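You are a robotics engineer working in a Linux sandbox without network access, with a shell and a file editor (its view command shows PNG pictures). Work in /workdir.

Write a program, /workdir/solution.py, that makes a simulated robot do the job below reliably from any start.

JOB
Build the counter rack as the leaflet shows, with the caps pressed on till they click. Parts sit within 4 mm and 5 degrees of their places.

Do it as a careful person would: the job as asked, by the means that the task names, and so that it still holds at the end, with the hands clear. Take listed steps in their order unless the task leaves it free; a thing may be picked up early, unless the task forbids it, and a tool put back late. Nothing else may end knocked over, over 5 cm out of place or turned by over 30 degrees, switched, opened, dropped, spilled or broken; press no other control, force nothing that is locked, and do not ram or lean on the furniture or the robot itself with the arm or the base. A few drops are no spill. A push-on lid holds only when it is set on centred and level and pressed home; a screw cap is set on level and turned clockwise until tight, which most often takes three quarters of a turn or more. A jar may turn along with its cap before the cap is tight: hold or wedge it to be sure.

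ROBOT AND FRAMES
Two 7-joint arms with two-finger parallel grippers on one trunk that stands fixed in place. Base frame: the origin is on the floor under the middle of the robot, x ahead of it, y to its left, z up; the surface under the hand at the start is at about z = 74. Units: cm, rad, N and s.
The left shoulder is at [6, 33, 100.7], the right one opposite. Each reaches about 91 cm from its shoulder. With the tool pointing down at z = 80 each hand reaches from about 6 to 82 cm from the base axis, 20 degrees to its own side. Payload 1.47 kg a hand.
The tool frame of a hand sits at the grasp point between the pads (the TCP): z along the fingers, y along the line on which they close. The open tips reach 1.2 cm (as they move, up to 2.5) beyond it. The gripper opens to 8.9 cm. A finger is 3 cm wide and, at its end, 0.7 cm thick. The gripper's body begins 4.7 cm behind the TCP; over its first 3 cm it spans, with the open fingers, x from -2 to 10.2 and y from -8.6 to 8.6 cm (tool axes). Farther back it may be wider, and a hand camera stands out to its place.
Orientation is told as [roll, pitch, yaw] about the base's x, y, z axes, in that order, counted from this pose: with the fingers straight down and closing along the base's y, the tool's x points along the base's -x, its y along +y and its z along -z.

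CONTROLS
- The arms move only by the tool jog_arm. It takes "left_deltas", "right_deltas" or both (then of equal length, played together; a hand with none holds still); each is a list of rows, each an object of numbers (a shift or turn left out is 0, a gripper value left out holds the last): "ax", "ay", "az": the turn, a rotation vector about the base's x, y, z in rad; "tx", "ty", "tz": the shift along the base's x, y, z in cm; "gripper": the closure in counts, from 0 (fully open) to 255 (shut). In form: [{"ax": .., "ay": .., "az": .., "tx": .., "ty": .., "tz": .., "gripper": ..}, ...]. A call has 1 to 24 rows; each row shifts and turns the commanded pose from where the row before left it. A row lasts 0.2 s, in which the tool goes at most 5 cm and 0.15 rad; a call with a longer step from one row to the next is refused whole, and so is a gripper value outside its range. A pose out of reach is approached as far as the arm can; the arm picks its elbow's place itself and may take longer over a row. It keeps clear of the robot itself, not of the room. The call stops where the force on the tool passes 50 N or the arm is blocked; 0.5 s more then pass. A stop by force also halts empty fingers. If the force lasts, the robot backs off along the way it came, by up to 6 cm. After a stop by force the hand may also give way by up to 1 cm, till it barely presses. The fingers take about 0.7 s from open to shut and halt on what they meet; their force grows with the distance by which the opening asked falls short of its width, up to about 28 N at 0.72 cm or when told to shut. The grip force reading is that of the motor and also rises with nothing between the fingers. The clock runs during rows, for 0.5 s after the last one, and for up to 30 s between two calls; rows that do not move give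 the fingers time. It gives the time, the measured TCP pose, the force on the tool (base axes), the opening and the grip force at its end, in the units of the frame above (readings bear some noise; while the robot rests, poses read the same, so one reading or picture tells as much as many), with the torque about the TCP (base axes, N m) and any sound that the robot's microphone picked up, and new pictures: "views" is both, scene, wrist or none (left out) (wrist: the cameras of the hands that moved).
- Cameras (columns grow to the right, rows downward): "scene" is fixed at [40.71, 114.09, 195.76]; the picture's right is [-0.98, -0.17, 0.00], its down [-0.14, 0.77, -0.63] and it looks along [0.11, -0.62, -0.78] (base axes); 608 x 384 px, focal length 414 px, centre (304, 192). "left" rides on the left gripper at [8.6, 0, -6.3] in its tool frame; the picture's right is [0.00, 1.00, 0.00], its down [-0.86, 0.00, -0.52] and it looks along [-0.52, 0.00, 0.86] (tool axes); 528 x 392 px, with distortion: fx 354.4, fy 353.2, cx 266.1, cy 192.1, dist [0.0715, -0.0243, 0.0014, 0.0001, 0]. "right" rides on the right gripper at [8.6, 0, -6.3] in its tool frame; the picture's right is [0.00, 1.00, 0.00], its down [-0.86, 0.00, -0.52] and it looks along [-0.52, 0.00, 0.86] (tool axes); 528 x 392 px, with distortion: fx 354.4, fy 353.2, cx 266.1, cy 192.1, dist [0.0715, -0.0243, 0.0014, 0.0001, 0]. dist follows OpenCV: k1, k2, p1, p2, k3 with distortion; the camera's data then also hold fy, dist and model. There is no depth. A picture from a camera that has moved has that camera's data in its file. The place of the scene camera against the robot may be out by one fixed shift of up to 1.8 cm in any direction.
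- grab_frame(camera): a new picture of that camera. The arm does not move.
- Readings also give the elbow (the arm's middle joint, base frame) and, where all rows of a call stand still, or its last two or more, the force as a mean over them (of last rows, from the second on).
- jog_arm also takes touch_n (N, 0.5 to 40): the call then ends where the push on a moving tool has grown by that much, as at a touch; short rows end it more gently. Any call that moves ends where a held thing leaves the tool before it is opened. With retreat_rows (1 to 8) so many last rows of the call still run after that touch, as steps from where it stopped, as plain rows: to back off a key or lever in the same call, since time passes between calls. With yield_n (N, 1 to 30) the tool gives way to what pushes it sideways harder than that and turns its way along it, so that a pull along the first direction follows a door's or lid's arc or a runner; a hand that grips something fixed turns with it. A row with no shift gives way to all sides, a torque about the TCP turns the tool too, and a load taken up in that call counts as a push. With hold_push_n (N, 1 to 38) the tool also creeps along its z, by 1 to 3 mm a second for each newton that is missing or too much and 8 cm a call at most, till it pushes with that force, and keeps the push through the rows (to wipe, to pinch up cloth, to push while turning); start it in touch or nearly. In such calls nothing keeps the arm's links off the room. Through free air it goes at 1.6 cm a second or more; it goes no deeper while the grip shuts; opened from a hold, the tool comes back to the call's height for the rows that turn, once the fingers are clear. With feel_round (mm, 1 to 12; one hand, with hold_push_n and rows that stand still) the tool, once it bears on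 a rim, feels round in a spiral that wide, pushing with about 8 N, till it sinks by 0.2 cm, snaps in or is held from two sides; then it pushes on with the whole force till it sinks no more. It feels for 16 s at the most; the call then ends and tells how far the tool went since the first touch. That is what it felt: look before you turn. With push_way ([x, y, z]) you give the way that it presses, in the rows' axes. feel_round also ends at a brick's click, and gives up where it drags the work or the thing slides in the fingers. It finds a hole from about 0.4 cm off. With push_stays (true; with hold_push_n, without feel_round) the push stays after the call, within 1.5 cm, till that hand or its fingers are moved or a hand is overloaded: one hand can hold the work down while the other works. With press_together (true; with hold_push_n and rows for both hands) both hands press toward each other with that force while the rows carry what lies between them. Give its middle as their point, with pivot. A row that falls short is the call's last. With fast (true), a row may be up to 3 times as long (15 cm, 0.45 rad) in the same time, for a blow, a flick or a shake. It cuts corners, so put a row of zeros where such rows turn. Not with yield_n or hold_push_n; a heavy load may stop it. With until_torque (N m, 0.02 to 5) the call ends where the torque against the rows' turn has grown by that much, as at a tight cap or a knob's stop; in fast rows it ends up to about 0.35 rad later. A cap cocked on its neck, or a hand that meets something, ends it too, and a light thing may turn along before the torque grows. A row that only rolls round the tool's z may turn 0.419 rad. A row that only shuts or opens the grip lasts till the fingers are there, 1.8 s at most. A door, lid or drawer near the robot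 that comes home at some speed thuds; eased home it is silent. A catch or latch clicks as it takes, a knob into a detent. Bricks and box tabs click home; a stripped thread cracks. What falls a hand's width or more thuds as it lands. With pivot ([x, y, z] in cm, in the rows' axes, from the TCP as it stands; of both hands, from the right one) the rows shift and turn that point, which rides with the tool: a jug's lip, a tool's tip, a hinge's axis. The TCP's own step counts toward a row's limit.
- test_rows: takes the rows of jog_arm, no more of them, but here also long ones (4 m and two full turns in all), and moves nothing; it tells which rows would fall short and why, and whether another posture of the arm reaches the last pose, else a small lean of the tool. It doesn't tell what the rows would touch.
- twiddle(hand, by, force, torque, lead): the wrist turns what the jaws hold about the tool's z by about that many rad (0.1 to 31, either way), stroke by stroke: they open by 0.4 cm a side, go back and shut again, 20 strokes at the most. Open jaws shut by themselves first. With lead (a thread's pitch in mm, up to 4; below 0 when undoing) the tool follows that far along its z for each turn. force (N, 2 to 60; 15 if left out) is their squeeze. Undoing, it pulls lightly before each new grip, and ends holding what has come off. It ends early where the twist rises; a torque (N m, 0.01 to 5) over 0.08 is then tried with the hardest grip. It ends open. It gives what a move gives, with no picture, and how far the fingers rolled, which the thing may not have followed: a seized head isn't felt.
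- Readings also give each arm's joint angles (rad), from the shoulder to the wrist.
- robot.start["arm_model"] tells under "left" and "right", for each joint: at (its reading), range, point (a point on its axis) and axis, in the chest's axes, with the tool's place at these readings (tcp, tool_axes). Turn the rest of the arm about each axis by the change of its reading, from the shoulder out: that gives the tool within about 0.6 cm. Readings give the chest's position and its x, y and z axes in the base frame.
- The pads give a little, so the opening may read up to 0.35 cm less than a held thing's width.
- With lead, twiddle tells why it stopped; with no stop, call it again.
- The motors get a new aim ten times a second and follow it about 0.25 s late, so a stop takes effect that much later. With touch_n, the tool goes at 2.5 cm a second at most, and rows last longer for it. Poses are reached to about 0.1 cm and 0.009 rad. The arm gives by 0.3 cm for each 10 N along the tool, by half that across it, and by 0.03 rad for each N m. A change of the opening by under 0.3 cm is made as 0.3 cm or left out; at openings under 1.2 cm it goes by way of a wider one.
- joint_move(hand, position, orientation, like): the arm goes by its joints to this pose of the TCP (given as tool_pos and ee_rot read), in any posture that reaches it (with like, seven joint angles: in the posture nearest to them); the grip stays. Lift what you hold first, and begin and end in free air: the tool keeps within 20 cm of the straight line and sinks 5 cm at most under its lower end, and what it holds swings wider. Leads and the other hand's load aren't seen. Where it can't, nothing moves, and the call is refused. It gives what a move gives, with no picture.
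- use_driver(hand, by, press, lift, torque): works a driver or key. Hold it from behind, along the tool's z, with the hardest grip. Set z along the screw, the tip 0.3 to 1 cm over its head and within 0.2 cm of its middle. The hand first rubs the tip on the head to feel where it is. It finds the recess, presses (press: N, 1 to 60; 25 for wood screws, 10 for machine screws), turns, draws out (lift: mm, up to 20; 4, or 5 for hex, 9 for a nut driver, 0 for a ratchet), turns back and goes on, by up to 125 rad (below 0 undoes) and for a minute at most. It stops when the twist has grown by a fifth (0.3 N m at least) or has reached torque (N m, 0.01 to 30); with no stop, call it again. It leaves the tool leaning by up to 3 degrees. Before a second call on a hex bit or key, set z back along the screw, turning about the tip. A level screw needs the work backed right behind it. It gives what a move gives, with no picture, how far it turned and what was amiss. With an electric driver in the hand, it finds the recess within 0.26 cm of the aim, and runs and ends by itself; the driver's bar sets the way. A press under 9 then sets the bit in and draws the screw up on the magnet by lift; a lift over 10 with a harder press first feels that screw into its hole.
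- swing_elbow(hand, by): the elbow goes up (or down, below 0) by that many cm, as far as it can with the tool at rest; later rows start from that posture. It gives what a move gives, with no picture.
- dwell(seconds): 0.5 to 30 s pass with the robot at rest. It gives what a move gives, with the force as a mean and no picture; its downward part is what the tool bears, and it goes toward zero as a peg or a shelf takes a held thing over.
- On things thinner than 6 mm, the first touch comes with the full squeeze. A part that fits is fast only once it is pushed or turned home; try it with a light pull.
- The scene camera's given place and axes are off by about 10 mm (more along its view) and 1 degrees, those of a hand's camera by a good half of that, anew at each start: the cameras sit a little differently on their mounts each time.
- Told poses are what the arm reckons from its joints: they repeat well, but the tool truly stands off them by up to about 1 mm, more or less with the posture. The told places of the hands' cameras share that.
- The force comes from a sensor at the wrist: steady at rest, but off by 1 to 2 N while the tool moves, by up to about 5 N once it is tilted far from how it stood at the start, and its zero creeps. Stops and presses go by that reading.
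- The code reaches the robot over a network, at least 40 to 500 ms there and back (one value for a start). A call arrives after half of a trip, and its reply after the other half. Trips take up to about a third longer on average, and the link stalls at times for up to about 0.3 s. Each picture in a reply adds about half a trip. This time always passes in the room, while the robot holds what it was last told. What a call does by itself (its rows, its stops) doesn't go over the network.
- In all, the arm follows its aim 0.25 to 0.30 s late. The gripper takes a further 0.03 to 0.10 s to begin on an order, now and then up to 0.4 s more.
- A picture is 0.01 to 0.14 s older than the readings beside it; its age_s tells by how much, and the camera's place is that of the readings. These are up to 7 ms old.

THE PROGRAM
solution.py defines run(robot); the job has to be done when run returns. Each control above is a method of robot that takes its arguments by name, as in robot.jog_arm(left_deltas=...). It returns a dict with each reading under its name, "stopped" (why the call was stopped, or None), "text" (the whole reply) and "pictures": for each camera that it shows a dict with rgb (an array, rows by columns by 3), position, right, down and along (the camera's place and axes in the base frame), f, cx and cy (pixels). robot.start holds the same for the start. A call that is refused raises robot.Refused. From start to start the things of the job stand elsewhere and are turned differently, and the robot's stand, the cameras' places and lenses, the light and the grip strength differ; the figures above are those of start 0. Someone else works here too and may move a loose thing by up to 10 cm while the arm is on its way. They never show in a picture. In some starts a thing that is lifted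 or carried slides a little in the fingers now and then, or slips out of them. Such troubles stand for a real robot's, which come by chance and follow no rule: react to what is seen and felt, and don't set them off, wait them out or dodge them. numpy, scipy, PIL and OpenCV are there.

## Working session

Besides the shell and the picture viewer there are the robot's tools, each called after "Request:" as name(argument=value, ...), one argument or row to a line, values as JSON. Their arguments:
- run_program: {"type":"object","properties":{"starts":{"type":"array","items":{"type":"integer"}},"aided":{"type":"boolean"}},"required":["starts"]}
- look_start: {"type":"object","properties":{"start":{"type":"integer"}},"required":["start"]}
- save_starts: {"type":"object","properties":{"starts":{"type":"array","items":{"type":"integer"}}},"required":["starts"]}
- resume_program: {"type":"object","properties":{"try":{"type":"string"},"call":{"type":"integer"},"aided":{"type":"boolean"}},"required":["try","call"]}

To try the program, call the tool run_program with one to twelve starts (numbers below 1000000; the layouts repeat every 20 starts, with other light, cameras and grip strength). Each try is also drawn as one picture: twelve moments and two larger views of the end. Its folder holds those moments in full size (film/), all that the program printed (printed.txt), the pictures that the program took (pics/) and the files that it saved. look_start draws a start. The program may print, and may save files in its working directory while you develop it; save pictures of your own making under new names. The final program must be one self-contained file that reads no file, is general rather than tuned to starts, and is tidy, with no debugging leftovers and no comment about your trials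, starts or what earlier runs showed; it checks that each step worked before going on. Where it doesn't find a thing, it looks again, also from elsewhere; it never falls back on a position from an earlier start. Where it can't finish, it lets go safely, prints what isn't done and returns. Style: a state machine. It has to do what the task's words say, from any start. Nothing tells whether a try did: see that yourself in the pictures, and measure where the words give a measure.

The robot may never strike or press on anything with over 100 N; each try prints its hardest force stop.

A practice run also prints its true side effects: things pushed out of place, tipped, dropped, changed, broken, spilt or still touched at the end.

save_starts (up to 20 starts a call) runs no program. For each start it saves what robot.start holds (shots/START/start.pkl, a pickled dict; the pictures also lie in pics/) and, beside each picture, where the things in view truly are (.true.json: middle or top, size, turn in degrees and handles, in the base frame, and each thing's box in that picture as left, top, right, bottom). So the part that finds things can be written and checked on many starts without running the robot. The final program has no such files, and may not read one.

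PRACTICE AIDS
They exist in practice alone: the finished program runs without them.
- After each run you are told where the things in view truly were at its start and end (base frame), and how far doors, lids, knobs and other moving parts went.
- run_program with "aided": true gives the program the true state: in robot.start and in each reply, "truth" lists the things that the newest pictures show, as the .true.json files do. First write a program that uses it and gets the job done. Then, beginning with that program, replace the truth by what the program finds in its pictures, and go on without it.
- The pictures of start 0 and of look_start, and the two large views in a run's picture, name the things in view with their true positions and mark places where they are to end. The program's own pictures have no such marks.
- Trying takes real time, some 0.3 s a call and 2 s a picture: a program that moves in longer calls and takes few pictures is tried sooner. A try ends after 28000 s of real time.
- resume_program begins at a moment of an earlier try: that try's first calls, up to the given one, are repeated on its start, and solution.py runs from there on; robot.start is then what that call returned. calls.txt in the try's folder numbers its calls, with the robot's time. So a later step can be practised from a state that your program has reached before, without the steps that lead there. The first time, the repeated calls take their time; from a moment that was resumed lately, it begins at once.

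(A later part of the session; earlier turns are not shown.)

```bash
cd /workdir && cat dev/log.py dev/resume.py dev/mock.py dev/common.py dev/build.py dev/sl dev/ed.py
```

```text
# ---- development logging (not part of the final program)
import pickle as _pk, time as _tm, functools as _ft, os as _os
np.set_printoptions(precision=2, suppress=True, linewidth=200)
_LOG = None
_REC = []
_NOW = {"t": 0.0, "n": 0}
def _log(*a):
    global _LOG
    _LOG = _LOG or open("log.txt", "w")
    print(f"[{_NOW['n']} {_NOW['t']:.0f}s]", *a, file=_LOG, flush=True)
_call = Cell.call
def _logged_call(self, control, **kw):
    _NOW["n"] += 1
    real = self.robot
    class Spy:
        Refused = real.Refused
        def __getattr__(s, name):
            def f(**k):
                r = getattr(real, name)(**k)
                _NOW["t"] = r.get("t", _NOW["t"]); _NOW["last"] = r
                if name == "grab_frame": _NOW["pic"] = r
                else:
                    h = k.get("hand") or ("left" if "left_deltas" in k else "right")
                    rows = k.get(h + "_deltas", [])
                    tot = np.array([sum(x.get(q, 0) for x in rows) for q in ROW_KEYS])
                    extra = [l for l in r["text"].split("\n") if not l.startswith(("left_", "right_", "chest", "t:"))]
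                    _log("   ", name, h, len(rows), tot if rows else "", rows[0].get("gripper", "") if rows else "", "->", np.array(r[h + "_tool_pos"]), "F", np.array(r[h + "_contact_force"]), "op", r[h + "_opening"], "STOP " + str(r["stopped"]) if r["stopped"] else "", "|".join(extra)[:400])
                return r
            return f
    self.robot = Spy()
    try: return _call(self, control, **kw)
    finally: self.robot = real
Cell.call = _logged_call
_look = Arm.look
def _logged_look(self):
    v = _look(self)
    r = _NOW["pic"]; p = dict(r["pictures"][self.name]); 
    _os.makedirs("rec", exist_ok=True)
    v.number = _NOW["n"]
    _pk.dump(dict(h=self.name, pic=p, blockers=v.blockers, truth=r.get("truth"), error=self.camera.error, tone=self.camera.table_tone,
                  parts=[(q.shape.name, q.frame, q.done) for q in self.cell.parts],
                  arms={a.name: dict(tool=a.tool, opening=a.opening, joints=a.joints, grip=a.grip, load=self.cell.parts.index(a.load) if a.load else None) for a in self.cell.arms}),
             open(f"rec/{_NOW['n']}.pkl", "wb"))
    _log("    look", self.name)
    return v
Arm.look = _logged_look
_NAMES = {"rack upright": UPRIGHT, "rack beam": BEAM, "rack deck": DECK, "upright cap": CAP, "rack plinth": PLINTH}
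def _err(part):
    T = [t for t in (_NOW.get("pic", {}).get("truth") or []) if _NAMES.get(t["name"]) is part.shape]
    if not T: return ""
    c = apply(part.frame, part.shape.bounds.mean(1))
    t = min(T, key=lambda t: norm(c - t["centre"]))
    return f"err {c - t['centre']} tilt {math.acos(min(1, abs(part.frame[2, 2]))) / DEG:.1f}/{t['tilt']}"
def _delta(a, b):
    s, w = difference(a, b); return f"d {s} {w / DEG}"
def _wrap(name, before=None, after=None):
    f = globals()[name]
    @_ft.wraps(f)
    def g(*a, **k):
        memo = before(*a, **k) if before else None
        r = f(*a, **k)
        if after: after(memo, r, *a, **k)
        return r
    globals()[name] = g
_wrap("best_fit", after=lambda m, r, *a, **k: _NOW.update(fit=r))
_wrap("sight_loose", lambda arm, part: part.frame, lambda m, r, arm, part: _log("  loose", part.shape.name, _delta(m, part.frame), "sup %.2f n %d" % _NOW["fit"][1:3], _err(part)))
_wrap("sight_load", lambda arm, v: arm.load.frame, lambda m, r, arm, v: _log("  load", _delta(m, arm.load.frame), "sup %.2f n %d" % r[1:3], _err(arm.load)))
_wrap("sight_work", lambda arm, place: (arm.load.frame, place.goal()), lambda m, r, arm, place: _log("  work: load", _delta(m[0], arm.load.frame), "goal", _delta(m[1], place.goal()), "to goal", _delta(arm.load.frame, place.goal()), _err(arm.load), _err(place.bearers[0].part)))
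_wrap("sight_seated", after=lambda m, r, arm, place: _log("  seated", _delta(place.goal(), place.part.frame), "misfit %.2f" % place.misfit(place.part.frame, place.goal()), _err(place.part)))
_wrap("take_up", lambda p: _log("  pick", p.arm.name, p.part.shape.name, p.part.centre, "cost %.1f" % p.cost, "at", p.tool[:3, 3], "z", p.tool[:3, 2], "y", p.tool[:3, 1], p.width))
_wrap("hand_over", lambda g, tool, w, q: _log("  handover from", g.name, "at", tool[:3, 3], "z", tool[:3, 2], "y", tool[:3, 1]))
_wrap("insert", lambda arm, place, plan: _log("  insert", arm.name, place.name, "cost %.1f drop %.1f" % (plan.cost, plan.drop)))
_wrap("set_down", lambda arm, spot, plan: _log("  set down", arm.name, spot.rest[:3, 3], spot.rest[2, :3], "cost %.1f" % plan.cost))
for _s in State:
    if _s is not State.END:
        def _mk(f, nm):
            def g(self):
                _log(nm); _NOW["job"] = self
                try: return f(self)
                except (Setback, Lost) as e:
                    _log("!!", nm, e, _NOW.get("fit", [0, 0, 0])[1:3]); raise
            return g
        setattr(Job, _s.name.lower(), _mk(getattr(Job, _s.name.lower()), _s.name))
"""resume.py RUN N [addon.py]: solution.py that takes up the beliefs of snapshot N (state entry after call N) of a run"""
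import sys,pickle,base64,os,subprocess,glob
sys.path.insert(0,'/workdir/dev')
from common import *
run,n=sys.argv[1],int(sys.argv[2])
f=f'/workdir/runs/{run}/snap/{n}.pkl'
if os.path.exists(f): d=pickle.load(open(f,'rb'))
else:
    r=Rec(run,n); j=job_at(run,n); import lib as L
    other=[k for k in range(n-1,0,-1) if os.path.exists(f'/workdir/runs/{run}/rec/{k}.pkl') and Rec(run,k).h!=r.h][0]
    cams={x.h:(x.d['error'],x.d['tone']) for x in (r,Rec(run,other))}
    d=dict(parts=[(p.shape.name,p.frame,p.done) for p in j.cell.parts],places=[j.cell.parts.index(p.part) if p.part else None for p in j.places],
           arms={a.name:dict(grip=a.grip,load=j.cell.parts.index(a.load) if a.load else None,pinch=a.opening,way_back=[],error=cams[a.name][0],tone=cams[a.name][1]) for a in j.cell.arms},last_seen=[])
def plain(x):
    if isinstance(x,np.ndarray): return x.tolist()
    if isinstance(x,dict): return {k:plain(v) for k,v in x.items()}
    if isinstance(x,(list,tuple)): return [plain(v) for v in x]
    return x.item() if isinstance(x,np.generic) else x
d['model']=load(int(run.split('start')[1])%20)['arm_model']
open('/workdir/tmp/_resume.py','w').write('_SNAP = '+repr(plain(d))+'''
def _restored(robot):
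    start = dict(robot.dwell(seconds=0.5)); start["arm_model"] = _SNAP["model"]
    class R:
        Refused = robot.Refused
        def __getattr__(s, name): return getattr(robot, name)
    r = R(); r.start = start
    job = Job(r); cell = job.cell; cell.unseen = []
    SH = {x.name: x for x in (PLINTH, UPRIGHT, BEAM, DECK, CAP, HOLDER, LEAFLET)}
    for name, frame, done in _SNAP["parts"]:
        cell.parts.append(Part(SH[name], np.array(frame))); cell.parts[-1].done = done
    job.stages = rack_stages(next(p for p in cell.parts if p.shape is PLINTH)); job.surveys = 3
    for place, k in zip(job.places, _SNAP["places"]): place.part = None if k is None else cell.parts[k]
    job.last_seen = [np.array(v) for v in _SNAP["last_seen"]]
    for arm in cell.arms:
        d = _SNAP["arms"][arm.name]; arm.camera.error, arm.camera.table_tone = np.array(d["error"]), np.array(d["tone"])
        arm.way_back = [np.array(v) for v in d["way_back"]]
        if d["load"] is not None:
            arm.load, arm.grip, arm.pinch = cell.parts[d["load"]], np.array(d["grip"]), d["pinch"]; arm.load.frame = arm.tool @ arm.grip
    _NOW["n"] = %d + 1
    return job
def run(robot):
    _restored(robot).run(State.RECOVER)
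'''%n)
subprocess.run(['python3','/workdir/dev/build.py','/workdir/dev/log.py','/workdir/tmp/_resume.py',*sys.argv[3:]])
"""planner-only run: perfect perception, kinematic robot.  mock.py [-v] [-dP] layouts"""
import sys,time,traceback,io,contextlib; sys.path.insert(0,'/workdir/dev')
from common import *; import lib as L; from lib import *
np.set_printoptions(precision=2,suppress=True,linewidth=200)
V='-v' in sys.argv; DROP=float(next((a[2:] for a in sys.argv if a.startswith('-d')),0))
class R:
    class Refused(Exception): pass
    def __init__(s,n):
        s.start=load(n); s.st={k:v for k,v in s.start.items() if k!='pictures'}; s.hint=0; s.rng=np.random.default_rng(n); s.t=0; s.pics=0
    def K(s,h): return s.job.cell.arms[h=='right'].kinematics
    def set(s,h,q):
        T=s.K(h).forward(q); s.st[h+'_joint angles']=q; s.st[h+'_tool_pos']=T[:3,3]; s.st[h+'_ee_rot']=Rotation.from_matrix(T[:3,:3]@TOOL_DOWN).as_euler('xyz')
    def reply(s,text=''): return dict(s.st,stopped=None,text=text)
    def joint_move(s,hand,position,orientation,like):
        s.set(hand,np.array(like)); s.t+=3.5
        a=s.job.cell.arms[hand=='right']
        if a.load and s.rng.random()<DROP: s.st[hand+'_opening']=0.; s.lost.append((a.load.shape,np.array(position))); LOG.append('DROP')
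        return s.reply()
    def jog_arm(s,left_deltas=None,right_deltas=None,**kw):
        h='left' if left_deltas else 'right'; rows=left_deltas or right_deltas; q=np.array(s.st[h+'_joint angles']); T=s.K(h).forward(q); s.t+=.7
        for r in rows:
            d=np.array([r.get(k,0.) for k in ROW_KEYS]); T=pose(T[:3,3]+d[:3],turn(d[3:])@T[:3,:3]); s.t+=max(.2,norm(d[:3])/2.5)
            q,e=s.K(h).follow(q,T[None],6); q=q[0]
            if e[0]>.15 or s.K(h).slack(q)<0: LOG.append('SHORT%.1f'%e[0])
            if 'gripper' in r: s.st[h+'_opening']=s.hint if r['gripper']==255 else FULL_OPENING*(1-r['gripper']/255)
        s.set(h,q); return s.reply('click' if 'hold_push_n' in kw else '')
class Vw:
    def __init__(s,arm): s.frame=arm.tool@CAMERA
def look(arm): arm.cell.robot.pics+=1; return Vw(arm)
L.Arm.look=look
L.find_plinth=lambda cell,views: next(p for p in cell.robot.P if p.shape is PLINTH)
L.still_there=lambda *a: True
def stock(cell,views):
    r=cell.robot; cell.parts+=[p for p in r.P if p.shape is not PLINTH]; r.P=[]
    for sh,at in r.lost:
        rests=[sh.alike[k][:3,:3] for k in range(len(sh.alike))] if sh in (CAP,BEAM) else RESTS[sh][-3:]
        for k in range(500):
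            Rr=turn(Z*r.rng.uniform(0,7))@rests[r.rng.integers(len(rests))]
            c=at+r.rng.normal(0,3+k/20,3); c[0]=max(c[0],34)
            f=sh.resting(pose(c-Rr@sh.middle,Rr),TABLE)
            if body_gaps(f[None],solid(pose(),sh.hull),merged([solid(*p.blocker) for p in cell.parts]))[0]>.1: break
        cell.parts.append(Part(sh,f)); LOG.append(str(cell.parts[-1].centre[:2].round())+str(f[2,:3].round()))
    r.lost=[]
L.take_stock=stock; L.adjust=lambda *a,**k: None
for n in [k for k in dir(L) if k.startswith('sight_')]: setattr(L,n,lambda *a,**k: True)
g=L.grasp
def grasp(arm,part,tool,width,*a): arm.cell.robot.hint=width; return g(arm,part,tool,width,*a)
L.grasp=grasp
def tag(name,f):
    o=getattr(L,name)
    def w(*a,**k):
        LOG.append(f(*a,**k))
        if V: print(LOG[-1],file=sys.stderr)
        return o(*a,**k)
    setattr(L,name,w)
tag('take_up',lambda p:'|%s%s%.0f'%(p.part.shape.name[0],p.arm.name[0].upper(),p.cost)); tag('hand_over',lambda *a:'H'); tag('set_down',lambda *a:'S'); tag('insert',lambda a,p,pl:'i%.0f'%pl.cost+('^%.1f'%pl.drop if pl.drop else ''))
for s in [int(a) for a in sys.argv[1:] if a[0]!='-']:
    LOG=[]; r=R(s); r.P=found_parts(s); r.lost=[]; t=time.time(); r.job=Job(r); out=io.StringIO()
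    try:
        with contextlib.redirect_stdout(out): r.job.run()
    except Exception: traceback.print_exc()
    msgs=[l for l in out.getvalue().split('\n') if l and not l.endswith('is in.') and not l.startswith('pressed') and 'slipped' not in l]
    print(s,'cpu %.0fs robot %.0fs pics %d'%(time.time()-t,r.t,r.pics),''.join(x if x[0] in '|HSi' else ' '+x+' ' for x in LOG),msgs[:6],msgs[6:][-1:],flush=True)
import pickle, json, numpy as np, cv2
def load(s): return pickle.load(open(f'/workdir/shots/{s}/start.pkl','rb'))
def truth(s):
    out=[]
    for c in ['scene','left','right']:
        for t in json.load(open(f'/workdir/shots/{s}/pics/000_{c}.true.json'))['things']:
            if not any(o['name']==t['name'] and o['centre']==t['centre'] for o in out): out.append(t)
    return sorted(out,key=lambda t:t['name'])
def save(name,rgb): cv2.imwrite(f'/workdir/tmp/{name}.png',np.ascontiguousarray(rgb[...,::-1]))
def recs(n):
    import glob
    return pickle.load(open(glob.glob(f'/workdir/runs/{n:03d}_*/rec.pkl')[0],'rb'))
def sheet(name,ims,cols=3,k=1.0):
    h=max(i.shape[0] for i in ims); w=max(i.shape[1] for i in ims)
    L=[np.pad(i,((0,h-i.shape[0]),(0,w-i.shape[1]),(0,0))) for i in ims]
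    while len(L)%cols: L.append(L[0]*0)
    a=np.vstack([np.hstack(L[i:i+cols]) for i in range(0,len(L),cols)])
    if k!=1: a=cv2.resize(a,None,fx=k,fy=k,interpolation=cv2.INTER_CUBIC if k>1 else cv2.INTER_AREA)
    save(name,a)
def true_parts(T):
    """(shape, frame) from truth list; lying uprights are skipped"""
    import lib as L
    out=[]
    for t in T:
        sh={'rack upright':L.UPRIGHT,'rack beam':L.BEAM,'rack deck':L.DECK,'upright cap':L.CAP,'rack plinth':L.PLINTH,'upright holder':L.HOLDER}.get(t['name'])
        if sh is None or t['tilt']>3: continue
        R=L.turn(L.Z*(t['yaw']+90*(sh is L.HOLDER))*L.DEG)
        out.append((sh,L.pose(np.array(t['centre'])-R@sh.bounds.mean(1),R)))
    return out
def tool_of(state,h):
    import lib as L
    return L.pose(state[h+'_tool_pos'],L.Rotation.from_euler('xyz',state[h+'_ee_rot']).as_matrix()@L.TOOL_DOWN)
def view_of(r,cams):
    import lib as L
    h=r['h']; fb=L.finger_boxes(r['state'][h+'_opening'])[:8].copy(); fb[...,0]-=.1; fb[...,1]+=.1
    return L.View(r['pic'],cams[h],[(tool_of(r['state'],h),fb)])
def overlay(view,parts,k=2,gamma=0.7,crop=None):
    import lib as L
    im=cv2.resize((255*(view.rgb/255)**gamma).astype(np.uint8),None,fx=k,fy=k,interpolation=cv2.INTER_CUBIC)
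    for p in parts:
        i,P,o,ol=L.visible_edges(view,p.shape,p.frame,[q.blocker for q in parts if q is not p])
        for (u,v),a in zip((view.project(P)+.5)*k-.5,ol):
            cv2.circle(im,(int(u*16),int(v*16)),16,(255,0,0) if a else (255,255,0),-1,cv2.LINE_AA,4)
    if crop is not None:
        x0,y0,x1,y1=crop; im=im[int(y0*k):int(y1*k),int(x0*k):int(x1*k)]
    return im
def measure_faces(views,parts,shape,reach=3,blur=0.8):
    """offsets of each box face from the edge residuals"""
    import lib as L
    n=len(shape.boxes)*6; A=np.eye(n)*1e-2; b=np.zeros(n); D=[]
    for p in parts:
        if p.shape is not shape: continue
        for v in views:
            t=L.trace(v,shape,p.frame,[q.blocker for q in parts if q is not p],reach)
            if not t: continue
            t=L.Trace(*[x[~shape.printed[t.index]] for x in t]); J=np.zeros((len(t.index),n)); g=t.slopes@p.frame[:3,:3]
            for k in range(2):
                N=shape.normals[t.index,k]; ax=np.abs(N).argmax(1); side=(N.sum(1)>0).astype(int)
                J[np.arange(len(ax)),shape.owner[t.index]*6+ax*2+side]=g[np.arange(len(ax)),ax]
            D.append((J,t.offsets,t.weights))
    J,O,W=[np.vstack(x) for x in zip(*D)]; x=np.zeros(n)
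    for bl in np.geomspace(reach/2,blur,10):
        s,a,_=L.associate(O,W,J@x,bl); H=(J.T*s)@J+np.eye(n)*10; x=np.linalg.solve(H,(J.T*s)@a)
    return shape.boxes+x.reshape(-1,3,2),np.sqrt(np.diag(np.linalg.inv(H))).reshape(-1,3,2)
def survey(s):
    import glob
    return pickle.load(open(sorted(glob.glob(f'/workdir/runs/00[678]_start{s}/rec.pkl'))[-1],'rb'))
def survey_views(s):
    import lib as L
    cams={'left':L.Camera(),'right':L.Camera()}
    return [L.View(r['pic'],cams[r['h']],r['blockers']) for r in survey(s)]
def found_parts(s):
    """parts as detected in the recorded survey, or from the truth where there is none"""
    import lib as L, os
    SH={x.name:x for x in (L.PLINTH,L.UPRIGHT,L.BEAM,L.DECK,L.CAP,L.HOLDER,L.LEAFLET)}
    if os.path.exists(f'/workdir/tmp/found{s}.pkl'): return [L.Part(SH[n],f) for n,f in pickle.load(open(f'/workdir/tmp/found{s}.pkl','rb'))]
    P=[L.Part(*p) for p in true_parts(truth(s))]
    if not any(p.shape is L.PLINTH for p in P): P.append(L.Part(L.PLINTH,L.pose((71,10,74),L.turn(-L.Z*np.pi/2))))
    P=[L.Part(p.shape,p.shape.resting(p.frame,74.)) for p in P]
    ref=found_parts(14); d=[p for p in P if p.shape is L.PLINTH][0].centre-ref[0].centre
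    return P+[L.Part(p.shape,L.shifted(p.frame,d*(1,1,0))) for p in ref if p.shape in (L.LEAFLET,L.HOLDER) and not any(q.shape is p.shape for q in P)]
class Rec:
    """a recorded look: .view, .parts, .arms, .truth"""
    def __init__(s,run,n,cams=None):
        import lib as L, glob
        d=pickle.load(open(glob.glob(f'/workdir/runs/{run}/rec/{n}.pkl')[0],'rb')); s.d=d; s.h=d['h']
        SH={x.name:x for x in (L.PLINTH,L.UPRIGHT,L.BEAM,L.DECK,L.CAP,L.HOLDER,L.LEAFLET)}
        cam=(cams or {}).get(s.h) or L.Camera()
        if not cams or s.h not in cams: cam.error=d['error']; cam.table_tone=d['tone']
        if cams is not None: cams[s.h]=cam
        s.view=L.View(d['pic'],cam,d['blockers']); s.truth=d['truth']; s.arms=d['arms']; s.parts=[]
        for nm,f,done in d['parts']:
            s.parts.append(L.Part(SH[nm],f)); s.parts[-1].done=done
def show(run,ns,k=1.5,cols=2,name='a',gamma=.7):
    sheet(name,[overlay(r.view,r.parts,k=k,gamma=gamma) for r in (Rec(run,n) for n in ns)],cols)
def job_at(run,n,robot=None):
    """a Job with the beliefs of a recorded look"""
    import lib as L
    r=Rec(run,n)
    class R: start=load(int(run.split('start')[1])%20); Refused=Exception
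    j=L.Job(robot or R()); c=j.cell; c.unseen=[]; c.parts=r.parts
    for a in c.arms:
        d=r.arms[a.name]; a.tool,a.opening,a.joints,a.grip=d['tool'],d['opening'],d['joints'],d['grip']; a.pinch=a.opening
        a.load=None if d['load'] is None else c.parts[d['load']]
    j.stages=L.rack_stages([p for p in c.parts if p.shape is L.PLINTH][0])
    for pl in j.places:
        pl.part=next((p for p in c.parts if p.done and p.shape is pl.shape and L.norm(p.centre-L.apply(pl.goal(),p.shape.middle))<1.2),None)
    return j
import glob,sys
def source(upto=None):
    fs=sorted(glob.glob('/workdir/dev/src/*.py'))
    if upto: fs=[f for f in fs if f.split('/')[-1][:2]<=upto]
    return '\n\n\n'.join(open(f).read().strip('\n') for f in fs)+'\n'
if __name__=='__main__':
    extra=''.join('\n\n'+open(f).read() for f in sys.argv[1:])
    s=source()
    open('/workdir/dev/lib.py','w').write(s)
    open('/workdir/solution.py','w').write(s+extra)
#!/bin/bash
# short log: sl RUN FROM TO [width]
awk -v a=$2 -v b=$3 '{n=substr($1,2)+0; if(n>=a&&n<=b)print}' /workdir/runs/$1/log.txt | grep -v "look \|\] ROUTE\|\] CHOOSE\|\] PICK\|\] INSERT\|\] RECOVER" | sed -e 's/ *\(left\|right\) joints allow.*//' -e 's/the force on the tool changed.*/touch/' -e 's/  */ /g' -e 's/\[ /[/g' -e 's/-0\.\([] ]\)/0\1/g' -e 's/0\.\([] ]\)/0\1/g' -e 's/ \]/]/g' | cut -c1-${4:-190}
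def sub(f,a,b,n=1):
    p='/workdir/dev/src/'+f if not f.startswith('/') else f; s=open(p).read(); assert a in s,(f,a); open(p,'w').write(s.replace(a,b,n))
def cut(f,a,b,new):
    """replace from the start of a up to (not including) b; b None = end of file"""
    p='/workdir/dev/src/'+f; s=open(p).read(); i=s.index(a); j=len(s) if b is None else s.index(b,i+1); open(p,'w').write(s[:i]+new+s[j:])
```

View /workdir/start0/pics/000_scene.png

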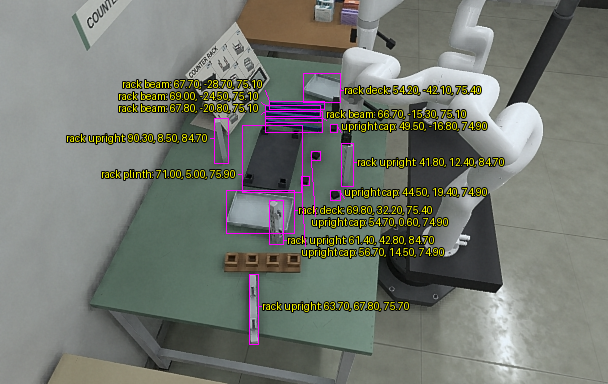

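```bash
cd /workdir && grep -h "STOP" runs/008_start*/log.txt | sed -e 's/  */ /g' | cut -c1-200 | head -30; echo; grep -h -c "jog_arm" runs/008_start*/log.txt; dev/sl 008_start9 40 110 170 | head -70
```

```text
[73 149s] jog_arm left 14 [-0.03 0.01 -3.9 -0. -0. -0. ] -> [76.14 18.44 90.26] F [-0.6 -0.4 -0.8] op 2.0 STOP stopped in row 7 (left hand): the force on the tool changed by as much as was asked; the 
[80 156s] jog_arm left 14 [ 0.02 -0.08 -3.98 0. 0. 0.01] -> [76.07 18.51 90.23] F [-0.7 0. -1.1] op 2.0 STOP stopped in row 8 (left hand): the force on the tool changed by as much as was asked; the co
[105 196s] joint_move left 0 -> [67.35 20.44 93. ] F [ 1.4 3.2 -1.5] op 0.0 STOP stopped (left hand): the held thing left the tool; the commanded pose is now the measured one stopped (left hand): the 
[189 364s] jog_arm left 13 [ 0.01 -0.01 -3.85 -0. -0. 0. ] -> [76.57 -8.68 88.44] F [-0.4 0.3 -0.1] op 2.0 STOP stopped in row 13 (left hand): the force on the tool changed by as much as was asked; th
[219 411s] jog_arm left 14 [-0.03 0. -3.99 -0. -0. 0.01] -> [63.42 18.5 97.89] F [-0.4 0. -1.1] op 2.0 STOP stopped in row 7 (left hand): the force on the tool changed by as much as was asked; the com
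[226 420s] jog_arm left 14 [-0.05 -0.02 -3.93 -0. 0. -0. ] -> [63.47 18.41 95.94] F [ 0. 0.3 -0.5] op 2.0 STOP stopped in row 14 (left hand): the force on the tool changed by as much as was asked; the
[273 500s] jog_arm right 13 [-0.04 0.04 -3.89 0. -0. -0.01] -> [64.58 -9.16 87.68] F [0.6 0.7 0.4] op 2.0 STOP stopped in row 13 (right hand): the force on the tool changed by as much as was asked; th
[280 509s] jog_arm right 14 [-0.01 -0.05 -3.96 0. -0. -0. ] -> [64.57 -9.18 87.68] F [0.7 0.1 0.2] op 2.0 STOP stopped in row 14 (right hand): the force on the tool changed by as much as was asked; th
[51 99s] jog_arm left 13 [-0.05 -0.02 -3.85 -0. 0. 0. ] -> [76.63 23.43 87.47] F [-0.3 1.8 0.3] op 2.01 STOP stopped in row 13 (left hand): the force on the tool changed by as much as was asked; the c
[82 146s] jog_arm left 14 [ 0.05 0. -3.93 -0. 0. 0. ] -> [76.73 -3.67 89.77] F [-1.5 1.3 -0.6] op 2.01 STOP stopped in row 8 (left hand): the force on the tool changed by as much as was asked; the com
[89 153s] jog_arm left 14 [ 0.05 0.09 -3.94 -0. 0.01 0.01] -> [76.7 -3.48 89.64] F [-2.1 1.3 -1.4] op 2.01 STOP stopped in row 7 (left hand): the force on the tool changed by as much as was asked; the
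[96 159s] jog_arm left 14 [-0.07 0.06 -3.9 0. 0. 0. ] -> [76.72 -3.56 89.76] F [-0.9 1.4 -0.2] op 2.01 STOP stopped in row 8 (left hand): the force on the tool changed by as much as was asked; the com
[113 180s] jog_arm left 13 [ 0.01 0. -3.9 0. -0. -0. ] -> [76.69 -3.51 89.6 ] F [-1.7 1.7 -1.2] op 2.01 STOP stopped in row 8 (left hand): the force on the tool changed by as much as was asked; the co
[120 186s] jog_arm left 14 [-0.01 0.03 -3.92 -0. -0. 0. ] -> [76.72 -3.52 89.7 ] F [-1.5 1.3 -0.2] op 2.01 STOP stopped in row 8 (left hand): the force on the tool changed by as much as was asked; the
[127 193s] jog_arm left 13 [ 0.08 0.05 -3.83 0. 0. -0. ] -> [76.71 -3.54 89.71] F [-1.4 1.5 0. ] op 2.01 STOP stopped in row 7 (left hand): the force on the tool changed by as much as was asked; the c
[144 213s] jog_arm left 14 [-0.01 -0.02 -3.99 0. 0. 0. ] -> [76.76 -3.6 89.81] F [-0.9 1.8 -0.4] op 2.01 STOP stopped in row 7 (left hand): the force on the tool changed by as much as was asked; the c
[151 219s] jog_arm left 13 [-0.07 0.01 -3.83 -0.01 -0. -0. ] -> [76.75 -3.62 89.75] F [-0.9 1.7 -0.2] op 2.01 STOP stopped in row 7 (left hand): the force on the tool changed by as much as was asked; 
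[158 226s] jog_arm left 13 [-0.02 -0.04 -3.85 0.01 -0. 0. ] -> [76.7 -3.59 89.78] F [-1.1 1.7 -0.3] op 2.01 STOP stopped in row 7 (left hand): the force on the tool changed by as much as was asked; th
[230 337s] jog_arm left 5 [ 0.08 -0.02 -1.2 0. 0. 0. ] -> [47.38 53.47 86.22] F [ 0.7 -0.2 -0.5] op 2.01 STOP stopped in row 3 (left hand): the force on the tool changed by as much as was asked; the c
[256 380s] jog_arm left 14 [-0.03 -0.02 -3.93 -0. 0. -0. ] -> [64.53 23.99 94.84] F [-0.7 0.7 -1. ] op 2.01 STOP stopped in row 6 (left hand): the force on the tool changed by as much as was asked; th
[263 388s] jog_arm left 14 [-0.11 -0.08 -3.91 -0. -0. 0. ] -> [64.41 23.82 92.6 ] F [-0.5 0.3 0.9] op 2.01 STOP stopped in row 14 (left hand): the force on the tool changed by as much as was asked; th
[294 437s] jog_arm left 14 [ 0.02 -0.04 -3.94 0.01 0. 0. ] -> [64.53 -2.4 98.32] F [-1.4 0.6 -1.2] op 2.01 STOP stopped in row 8 (left hand): the force on the tool changed by as much as was asked; the
[301 443s] jog_arm left 13 [ 0.01 -0.03 -3.88 -0. 0. -0. ] -> [64.69 -2.27 98.71] F [-1.1 0.6 1. ] op 2.01 STOP stopped in row 4 (left hand): the force on the tool changed by as much as was asked; the
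[308 451s] jog_arm left 14 [ 0.02 -0.01 -3.92 -0. -0. -0. ] -> [64.44 -2.39 96.12] F [-0.9 1.1 0.8] op 2.01 STOP stopped in row 14 (left hand): the force on the tool changed by as much as was asked; t
[342 492s] jog_arm left 14 [-0.05 0.03 -3.94 0. -0. -0. ] -> [64.5 -2.31 96.12] F [-1.9 0.5 0.9] op 2.01 STOP stopped in row 14 (left hand): the force on the tool changed by as much as was asked; the 
[359 515s] jog_arm left 14 [-0.1 0.04 -3.91 0. -0. 0.01] -> [64.44 -2.54 96.12] F [-0.8 0.4 1.2] op 2.01 STOP stopped in row 14 (left hand): the force on the tool changed by as much as was asked; the 
[366 524s] jog_arm left 13 [-0. -0.01 -3.88 0. -0. 0. ] -> [64.44 -2.51 96.14] F [-0.7 -0.1 0.9] op 2.01 STOP stopped in row 13 (left hand): the force on the tool changed by as much as was asked; the 
[373 531s] jog_arm left 13 [ 0.04 0.09 -3.84 0. 0. 0. ] -> [64.58 -2.25 98.36] F [-1.2 0.1 0.3] op 2.01 STOP stopped in row 6 (left hand): the force on the tool changed by as much as was asked; the co
[387 553s] jog_arm left 5 [ 0.1 0. -1.36 -0. -0. -0. ] -> [ 40.72 -20.1 94.92] F [-0.4 0.4 1.4] op 2.01 STOP stopped in row 5 (left hand): the force on the tool changed by as much as was asked; the co
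[408 588s] jog_arm left 13 [-0.02 0.01 -3.88 0. 0. 0. ] -> [64.58 -1.53 91.98] F [-0.8 0.9 -0.1] op 2.01 STOP stopped in row 8 (left hand): the force on the tool changed by as much as was asked; the c

98
347
337
306
[40 84s] joint_move right 0 -> [69.14 8.37 92.55] F [3. 0.4 0.1] op 1.43 
[41 85s] jog_arm left 1 [0 -0.03 0.01 0 0 0] -> [71.84 23.4 97.06] F [2.7 -0.6 -2.] op 2.01
[42 88s] jog_arm left 6 [0 0.01 -5.39 0 0 0] -> [71.87 23.35 91.69] F [2.2 -0.6 -1.9] op 2.01
[44 88s] load d [-0.68 -0.02 -0.05] [0.25 3.09 -0.55] sup 0.68 n 61 err [-0.18 -0.02 0] tilt 3.4/2
[44 88s] work: load d [-0.47 -0.04 0.02] [0.33 2.08 -0.5] goal d [-0.21 -0.03 0] [0 0 0.17] to goal d [0.29 0.09 -3.64] [-0.22 -2.37 0.63] err [-0.15 -0.05 0.08] tilt 2.4
[45 90s] jog_arm left 2 [-0.24 0.14 -0.05 0 -0.04 0.01] -> [71.63 23.52 91.62] F [2.9 -0.5 -2.4] op 2.01
[47 90s] load d [-0.09 0.04 -0.05] [0 0.45 -0.62] sup 0.67 n 61 err [-0.21 -0.05 -0.01] tilt 0.4/0
[47 90s] work: load d [0.04 0.02 0.02] [0.04 -0.09 -0.26] goal d [-0.02 0.01 0] [0 0 0] to goal d [-0.08 -0.03 -3.6] [0.06 0.2 0.18] err [-0.17 -0.07 0.05] tilt 0.2/0 err
[48 92s] jog_arm left 1 [-0.04 -0.04 0 0 0 0] -> [71.55 23.52 91.57] F [2.8 -0.3 -2.4] op 2.01
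[49 95s] jog_arm left 13 [0.04 -0.04 -3.85 0 0 0] -> [71.58 23.55 88.05] F [2.9 0.5 -0.3] op 2.01 STOP stopped in row 13 (left hand): touch
[51 95s] load d [-0.07 -0.01 -0.05] [-0.03 0.19 -0.31] sup 0.65 n 61 err [-0.28 -0.04 -0.08] tilt 0.4/0
[51 95s] work: load d [0.11 -0.05 0.04] [-0.1 -0.45 -0.32] goal d [0.01 0.08 0] [0 0 -0.33] to goal d [-0.04 0.05 -0.07] [0.02 0.24 0.05] err [-0.21 -0.07 0.02] tilt 0.2/
[52 97s] jog_arm left 1 [0 0 0 0 0 0] 166 -> [71.57 23.5 88.03] F [2.5 -0.2 -1.] op 3.13
[53 102s] jog_arm left 9 [-5.81 -0.11 5.51 0 0 0] -> [65.72 23.38 93.54] F [2.7 -0.5 -1.2] op 3.13
[55 102s] seated d [0.04 -0.04 0.1] [0.02 -0.12 -0.33] misfit 0.11 err [-0.12 -0.09 0.15] tilt 0.1/0
[56 103s] jog_arm left 1 [0.04 0.01 0 0 0 0] -> [65.74 23.4 93.53] F [2.8 -0.5 -1.1] op 3.13
[56 103s] pick left upright [59.09 34.78 84.75] cost 2.0 at [0 0.71 12.21] z [0 -0.71 -0.71] y [1. 0 0] 2.0
[57 106s] joint_move left 0 -> [59.75 23.1 95.85] F [2.8 -0.6 -1.] op 3.13 
[58 107s] joint_move left 0 -> [55.05 26.63 88.52] F [1.9 -0.4 -0.8] op 3.13 
[59 109s] joint_move left 0 -> [53.02 32.97 91.9] F [2.5 -0.3 -1.3] op 3.13 
[60 110s] jog_arm left 1 [0 0 0 0 0 0] 94 -> [53.03 32.95 91.87] F [2.7 -0.5 -1.4] op 5.64
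[61 110s] loose upright d [-0.13 0.02 0] [0 0 1.7] sup 0.66 n 105 err [-0.16 -0.03 0.05] tilt 0.0/0
[62 113s] jog_arm left 4 [2.03 0.58 -2.27 0 0 0.03] -> [55.05 33.55 89.59] F [2.7 -0.1 -1.2] op 5.64
[63 116s] jog_arm left 5 [3.24 1.03 -3.38 0 0 0] -> [58.3 34.56 86.16] F [2.7 -0.5 -1.7] op 5.64
[64 117s] jog_arm left 1 [0 0 0 0 0 0] 255 -> [58.31 34.58 86.16] F [2.2 -0.3 -1.3] op 2.01
[65 119s] jog_arm left 3 [0 0 4.5 0 0 0] -> [58.26 34.58 90.69] F [2.6 0.1 -2.8] op 2.01
[66 119s] load d [-0.19 -0.1 0.09] [-0.1 0.61 1.04] sup 0.65 n 61 err [-0.17 -0.02 0.02] tilt 0.5/0
[66 119s] insert left far right upright cost 1.5 drop 0.0
[67 123s] joint_move right 0 -> [67.98 -22.61 100.7] F [1.1 -0.3 -0.2] op 1.43 
[68 124s] joint_move right 0 -> [42.15 -44.88 118.35] F [0.3 -0.4 0] op 1.43 
[69 127s] joint_move left 0 -> [66.57 6.41 102.18] F [3. -0.3 -2.7] op 2.01 
[70 129s] joint_move left 0 -> [71.8 -3.48 96.29] F [2.2 -0.4 -2.1] op 2.01 
[71 131s] jog_arm right 1 [0 0 0 0 0 0] 212 -> [42.14 -44.91 118.36] F [0.4 -0.2 -0.6] op 1.43
[72 134s] joint_move right 0 -> [70.71 -15.03 90.55] F [2. -0.1 0.4] op 1.43 
[73 135s] jog_arm left 1 [0 -0.04 0.01 0 0 0] -> [71.8 -3.48 96.29] F [2.4 -0.6 -2.5] op 2.01
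[74 138s] jog_arm left 6 [0.01 0 -5.38 0 0 0] -> [71.86 -3.46 90.91] F [2.5 -0.1 -2.2] op 2.01
[76 138s] load d [0.02 0 0.05] [0.03 0.01 0.35] sup 0.65 n 61 err [-0.1 0.07 -0.01] tilt 0.2/0
[76 138s] work: load d [0.09 -0.02 0.05] [0.03 -0.31 -0.09] goal d [-0.09 -0.2 0] [0 0 -0.08] to goal d [-0.23 -0.24 -3.65] [-0.2 0.31 0.06] err [-0.09 0.05 0] tilt 0.4/0
[77 140s] jog_arm left 1 [-0.16 -0.2 -0.05 0 0.01 0] -> [71.57 -3.71 90.92] F [2.2 -0.5 -2.5] op 2.01
[79 140s] load d [-0.1 0.06 -0.06] [-0.01 0.63 0.43] sup 0.66 n 61 err [-0.17 0.05 -0.06] tilt 0.9/1
[79 140s] work: load d [0.03 0.04 -0.07] [-0.02 -0.07 0.46] goal d [-0.02 -0.05 0] [0 0 -0.08] to goal d [0.08 0.07 -3.58] [0.54 0.02 -0.44] err [-0.17 0.03 -0.08] tilt 0
[80 142s] jog_arm left 1 [0.09 -0.04 0.02 0.01 0 -0.01] -> [71.71 -3.65 90.91] F [2.5 -0.3 -2.3] op 2.01
[81 144s] jog_arm left 13 [-0.05 -0.1 -3.87 -0.01 0 -0.01] -> [71.78 -3.64 89.64] F [2.5 1.1 -1.4] op 2.01 STOP stopped in row 7 (left hand): touch
[83 144s] load d [-0.2 -0.03 0.07] [0.08 0.95 0.71] sup 0.69 n 61 err [-0.19 0.09 -0.07] tilt 1.3/1
[83 144s] work: load d [-0.04 -0.07 0.11] [0.07 -0.02 0.09] goal d [0.01 0.11 0] [0 0 0.12] to goal d [-0.08 -0.11 -2.41] [-0.86 0.01 -0.21] err [-0.2 0.05 -0.03] tilt 0.
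[84 146s] jog_arm left 2 [-0.07 -0.01 1.27 -0.01 0 0] -> [71.65 -3.77 90.95] F [2.4 -0.5 -2.4] op 2.01
[86 146s] load d [-0.08 0.1 -0.09] [0.06 0.78 0.36] sup 0.68 n 61 err [-0.18 0.08 -0.02] tilt 1.0/0
[86 146s] work: load d [0.05 0.08 -0.11] [0.05 0.02 0.06] goal d [0.01 -0.07 0] [0 0 -0.05] to goal d [0.04 0.13 -3.62] [0.31 -0.15 -0.19] err [-0.19 0.06 -0.04] tilt 0.3
[87 148s] jog_arm left 1 [0.01 0.07 -0.02 0.01 0 0] -> [71.63 -3.67 90.91] F [2.3 -0.4 -2.6] op 2.01
[88 150s] jog_arm left 13 [0.03 -0.03 -3.88 0 0.01 0] -> [71.66 -3.54 89.59] F [2.4 0.9 -2.] op 2.01 STOP stopped in row 7 (left hand): touch
[90 150s] load d [-0.13 0 0.09] [0.01 0.61 0.55] sup 0.68 n 61 err [-0.18 0.11 0.01] tilt 0.4/1
[90 150s] work: load d [-0.01 -0.04 0.14] [0.02 0.07 -0.08] goal d [-0.02 0.1 0] [0 0 0.03] to goal d [-0.12 -0.11 -2.4] [-0.43 0.48 -0.31] err [-0.16 0.07 0.06] tilt 0.6
[91 152s] jog_arm left 2 [-0.03 -0.13 1.32 -0.01 0 0] -> [71.64 -3.83 90.96] F [2.5 0 -2.7] op 2.01
[93 152s] load d [-0.12 0.05 -0.13] [-0.02 0.35 0.26] sup 0.68 n 61 err [-0.14 0.11 -0.02] tilt 0.4/0
[93 152s] work: load d [-0.05 0.03 -0.13] [-0.03 0.05 0.16] goal d [0 -0.07 0] [0 0 -0.03] to goal d [0.05 0.23 -3.63] [0.27 -0.04 0.14] err [-0.12 0.09 -0.02] tilt 0.3/0
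[94 154s] jog_arm left 1 [0.04 0.17 -0.03 0 0 0] -> [71.68 -3.6 90.91] F [2.5 -0.6 -2.2] op 2.01
[95 156s] jog_arm left 13 [0 -0.06 -3.88 0 0 0] -> [71.7 -3.5 89.55] F [2.4 1.3 -1.1] op 2.01 STOP stopped in row 7 (left hand): touch
[97 156s] load d [-0.1 0.05 0.02] [0.11 0.52 0.53] sup 0.70 n 61 err [-0.18 0.07 0.01] tilt 0.6/0
[97 156s] work: load d [0 -0.02 0.11] [0.1 -0.04 -0.17] goal d [0.01 0.22 0] [0 0 0.08] to goal d [-0.04 -0.01 -2.33] [-0.51 0.19 -0.36] err [-0.17 0 0.09] tilt 0.5/0 err
[98 159s] jog_arm left 2 [-0.02 -0.1 1.36 -0.01 0 -0.01] -> [71.68 -3.79 90.93] F [2.5 -0.6 -2.3] op 2.01
[100 159s] load d [-0.05 0.07 -0.08] [0 0.39 0.07] sup 0.69 n 61 err [-0.17 0.04 -0.03] tilt 1.0/1
[100 159s] work: load d [0.01 0.04 -0.02] [-0.03 0.07 0.08] goal d [0.02 -0.15 0] [0 0 -0.1] to goal d [0.12 0.34 -3.69] [0.64 -0.48 0.77] err [-0.17 0.02 0.03] tilt 0.8/
[101 160s] jog_arm left 1 [0.01 0.2 -0.09 0.01 -0.01 0.01] -> [71.65 -3.55 90.83] F [2.8 -0.5 -2.5] op 2.01
[101 160s] !! INSERT the far right upright does not go in (np.float64(0.685234442368795), np.float64(61.800000000000004))
[102 163s] jog_arm left 3 [0.15 0.07 5.46 0 0 0] -> [71.8 -3.43 96.32] F [2.4 -0.3 -2.5] op 2.01
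[103 164s] jog_arm left 1 [0.01 -0.01 -0.02 0 0 0] -> [71.8 -3.47 96.3] F [2.5 -0.4 -2.4] op 2.01
[103 164s] insert left far right upright cost 0.6 drop 0.0
[104 166s] joint_move left 0 -> [71.71 -3.54 96.18] F [2.3 -0.2 -2.4] op 2.01 
[105 167s] jog_arm right 1 [0 0 0 0 0 0] 212 -> [70.68 -15.04 90.51] F [2.3 0.7 0.4] op 1.43
[106 170s] joint_move right 0 -> [73.1 -14.38 93.81] F [2.6 0.3 0.3] op 1.43 
```

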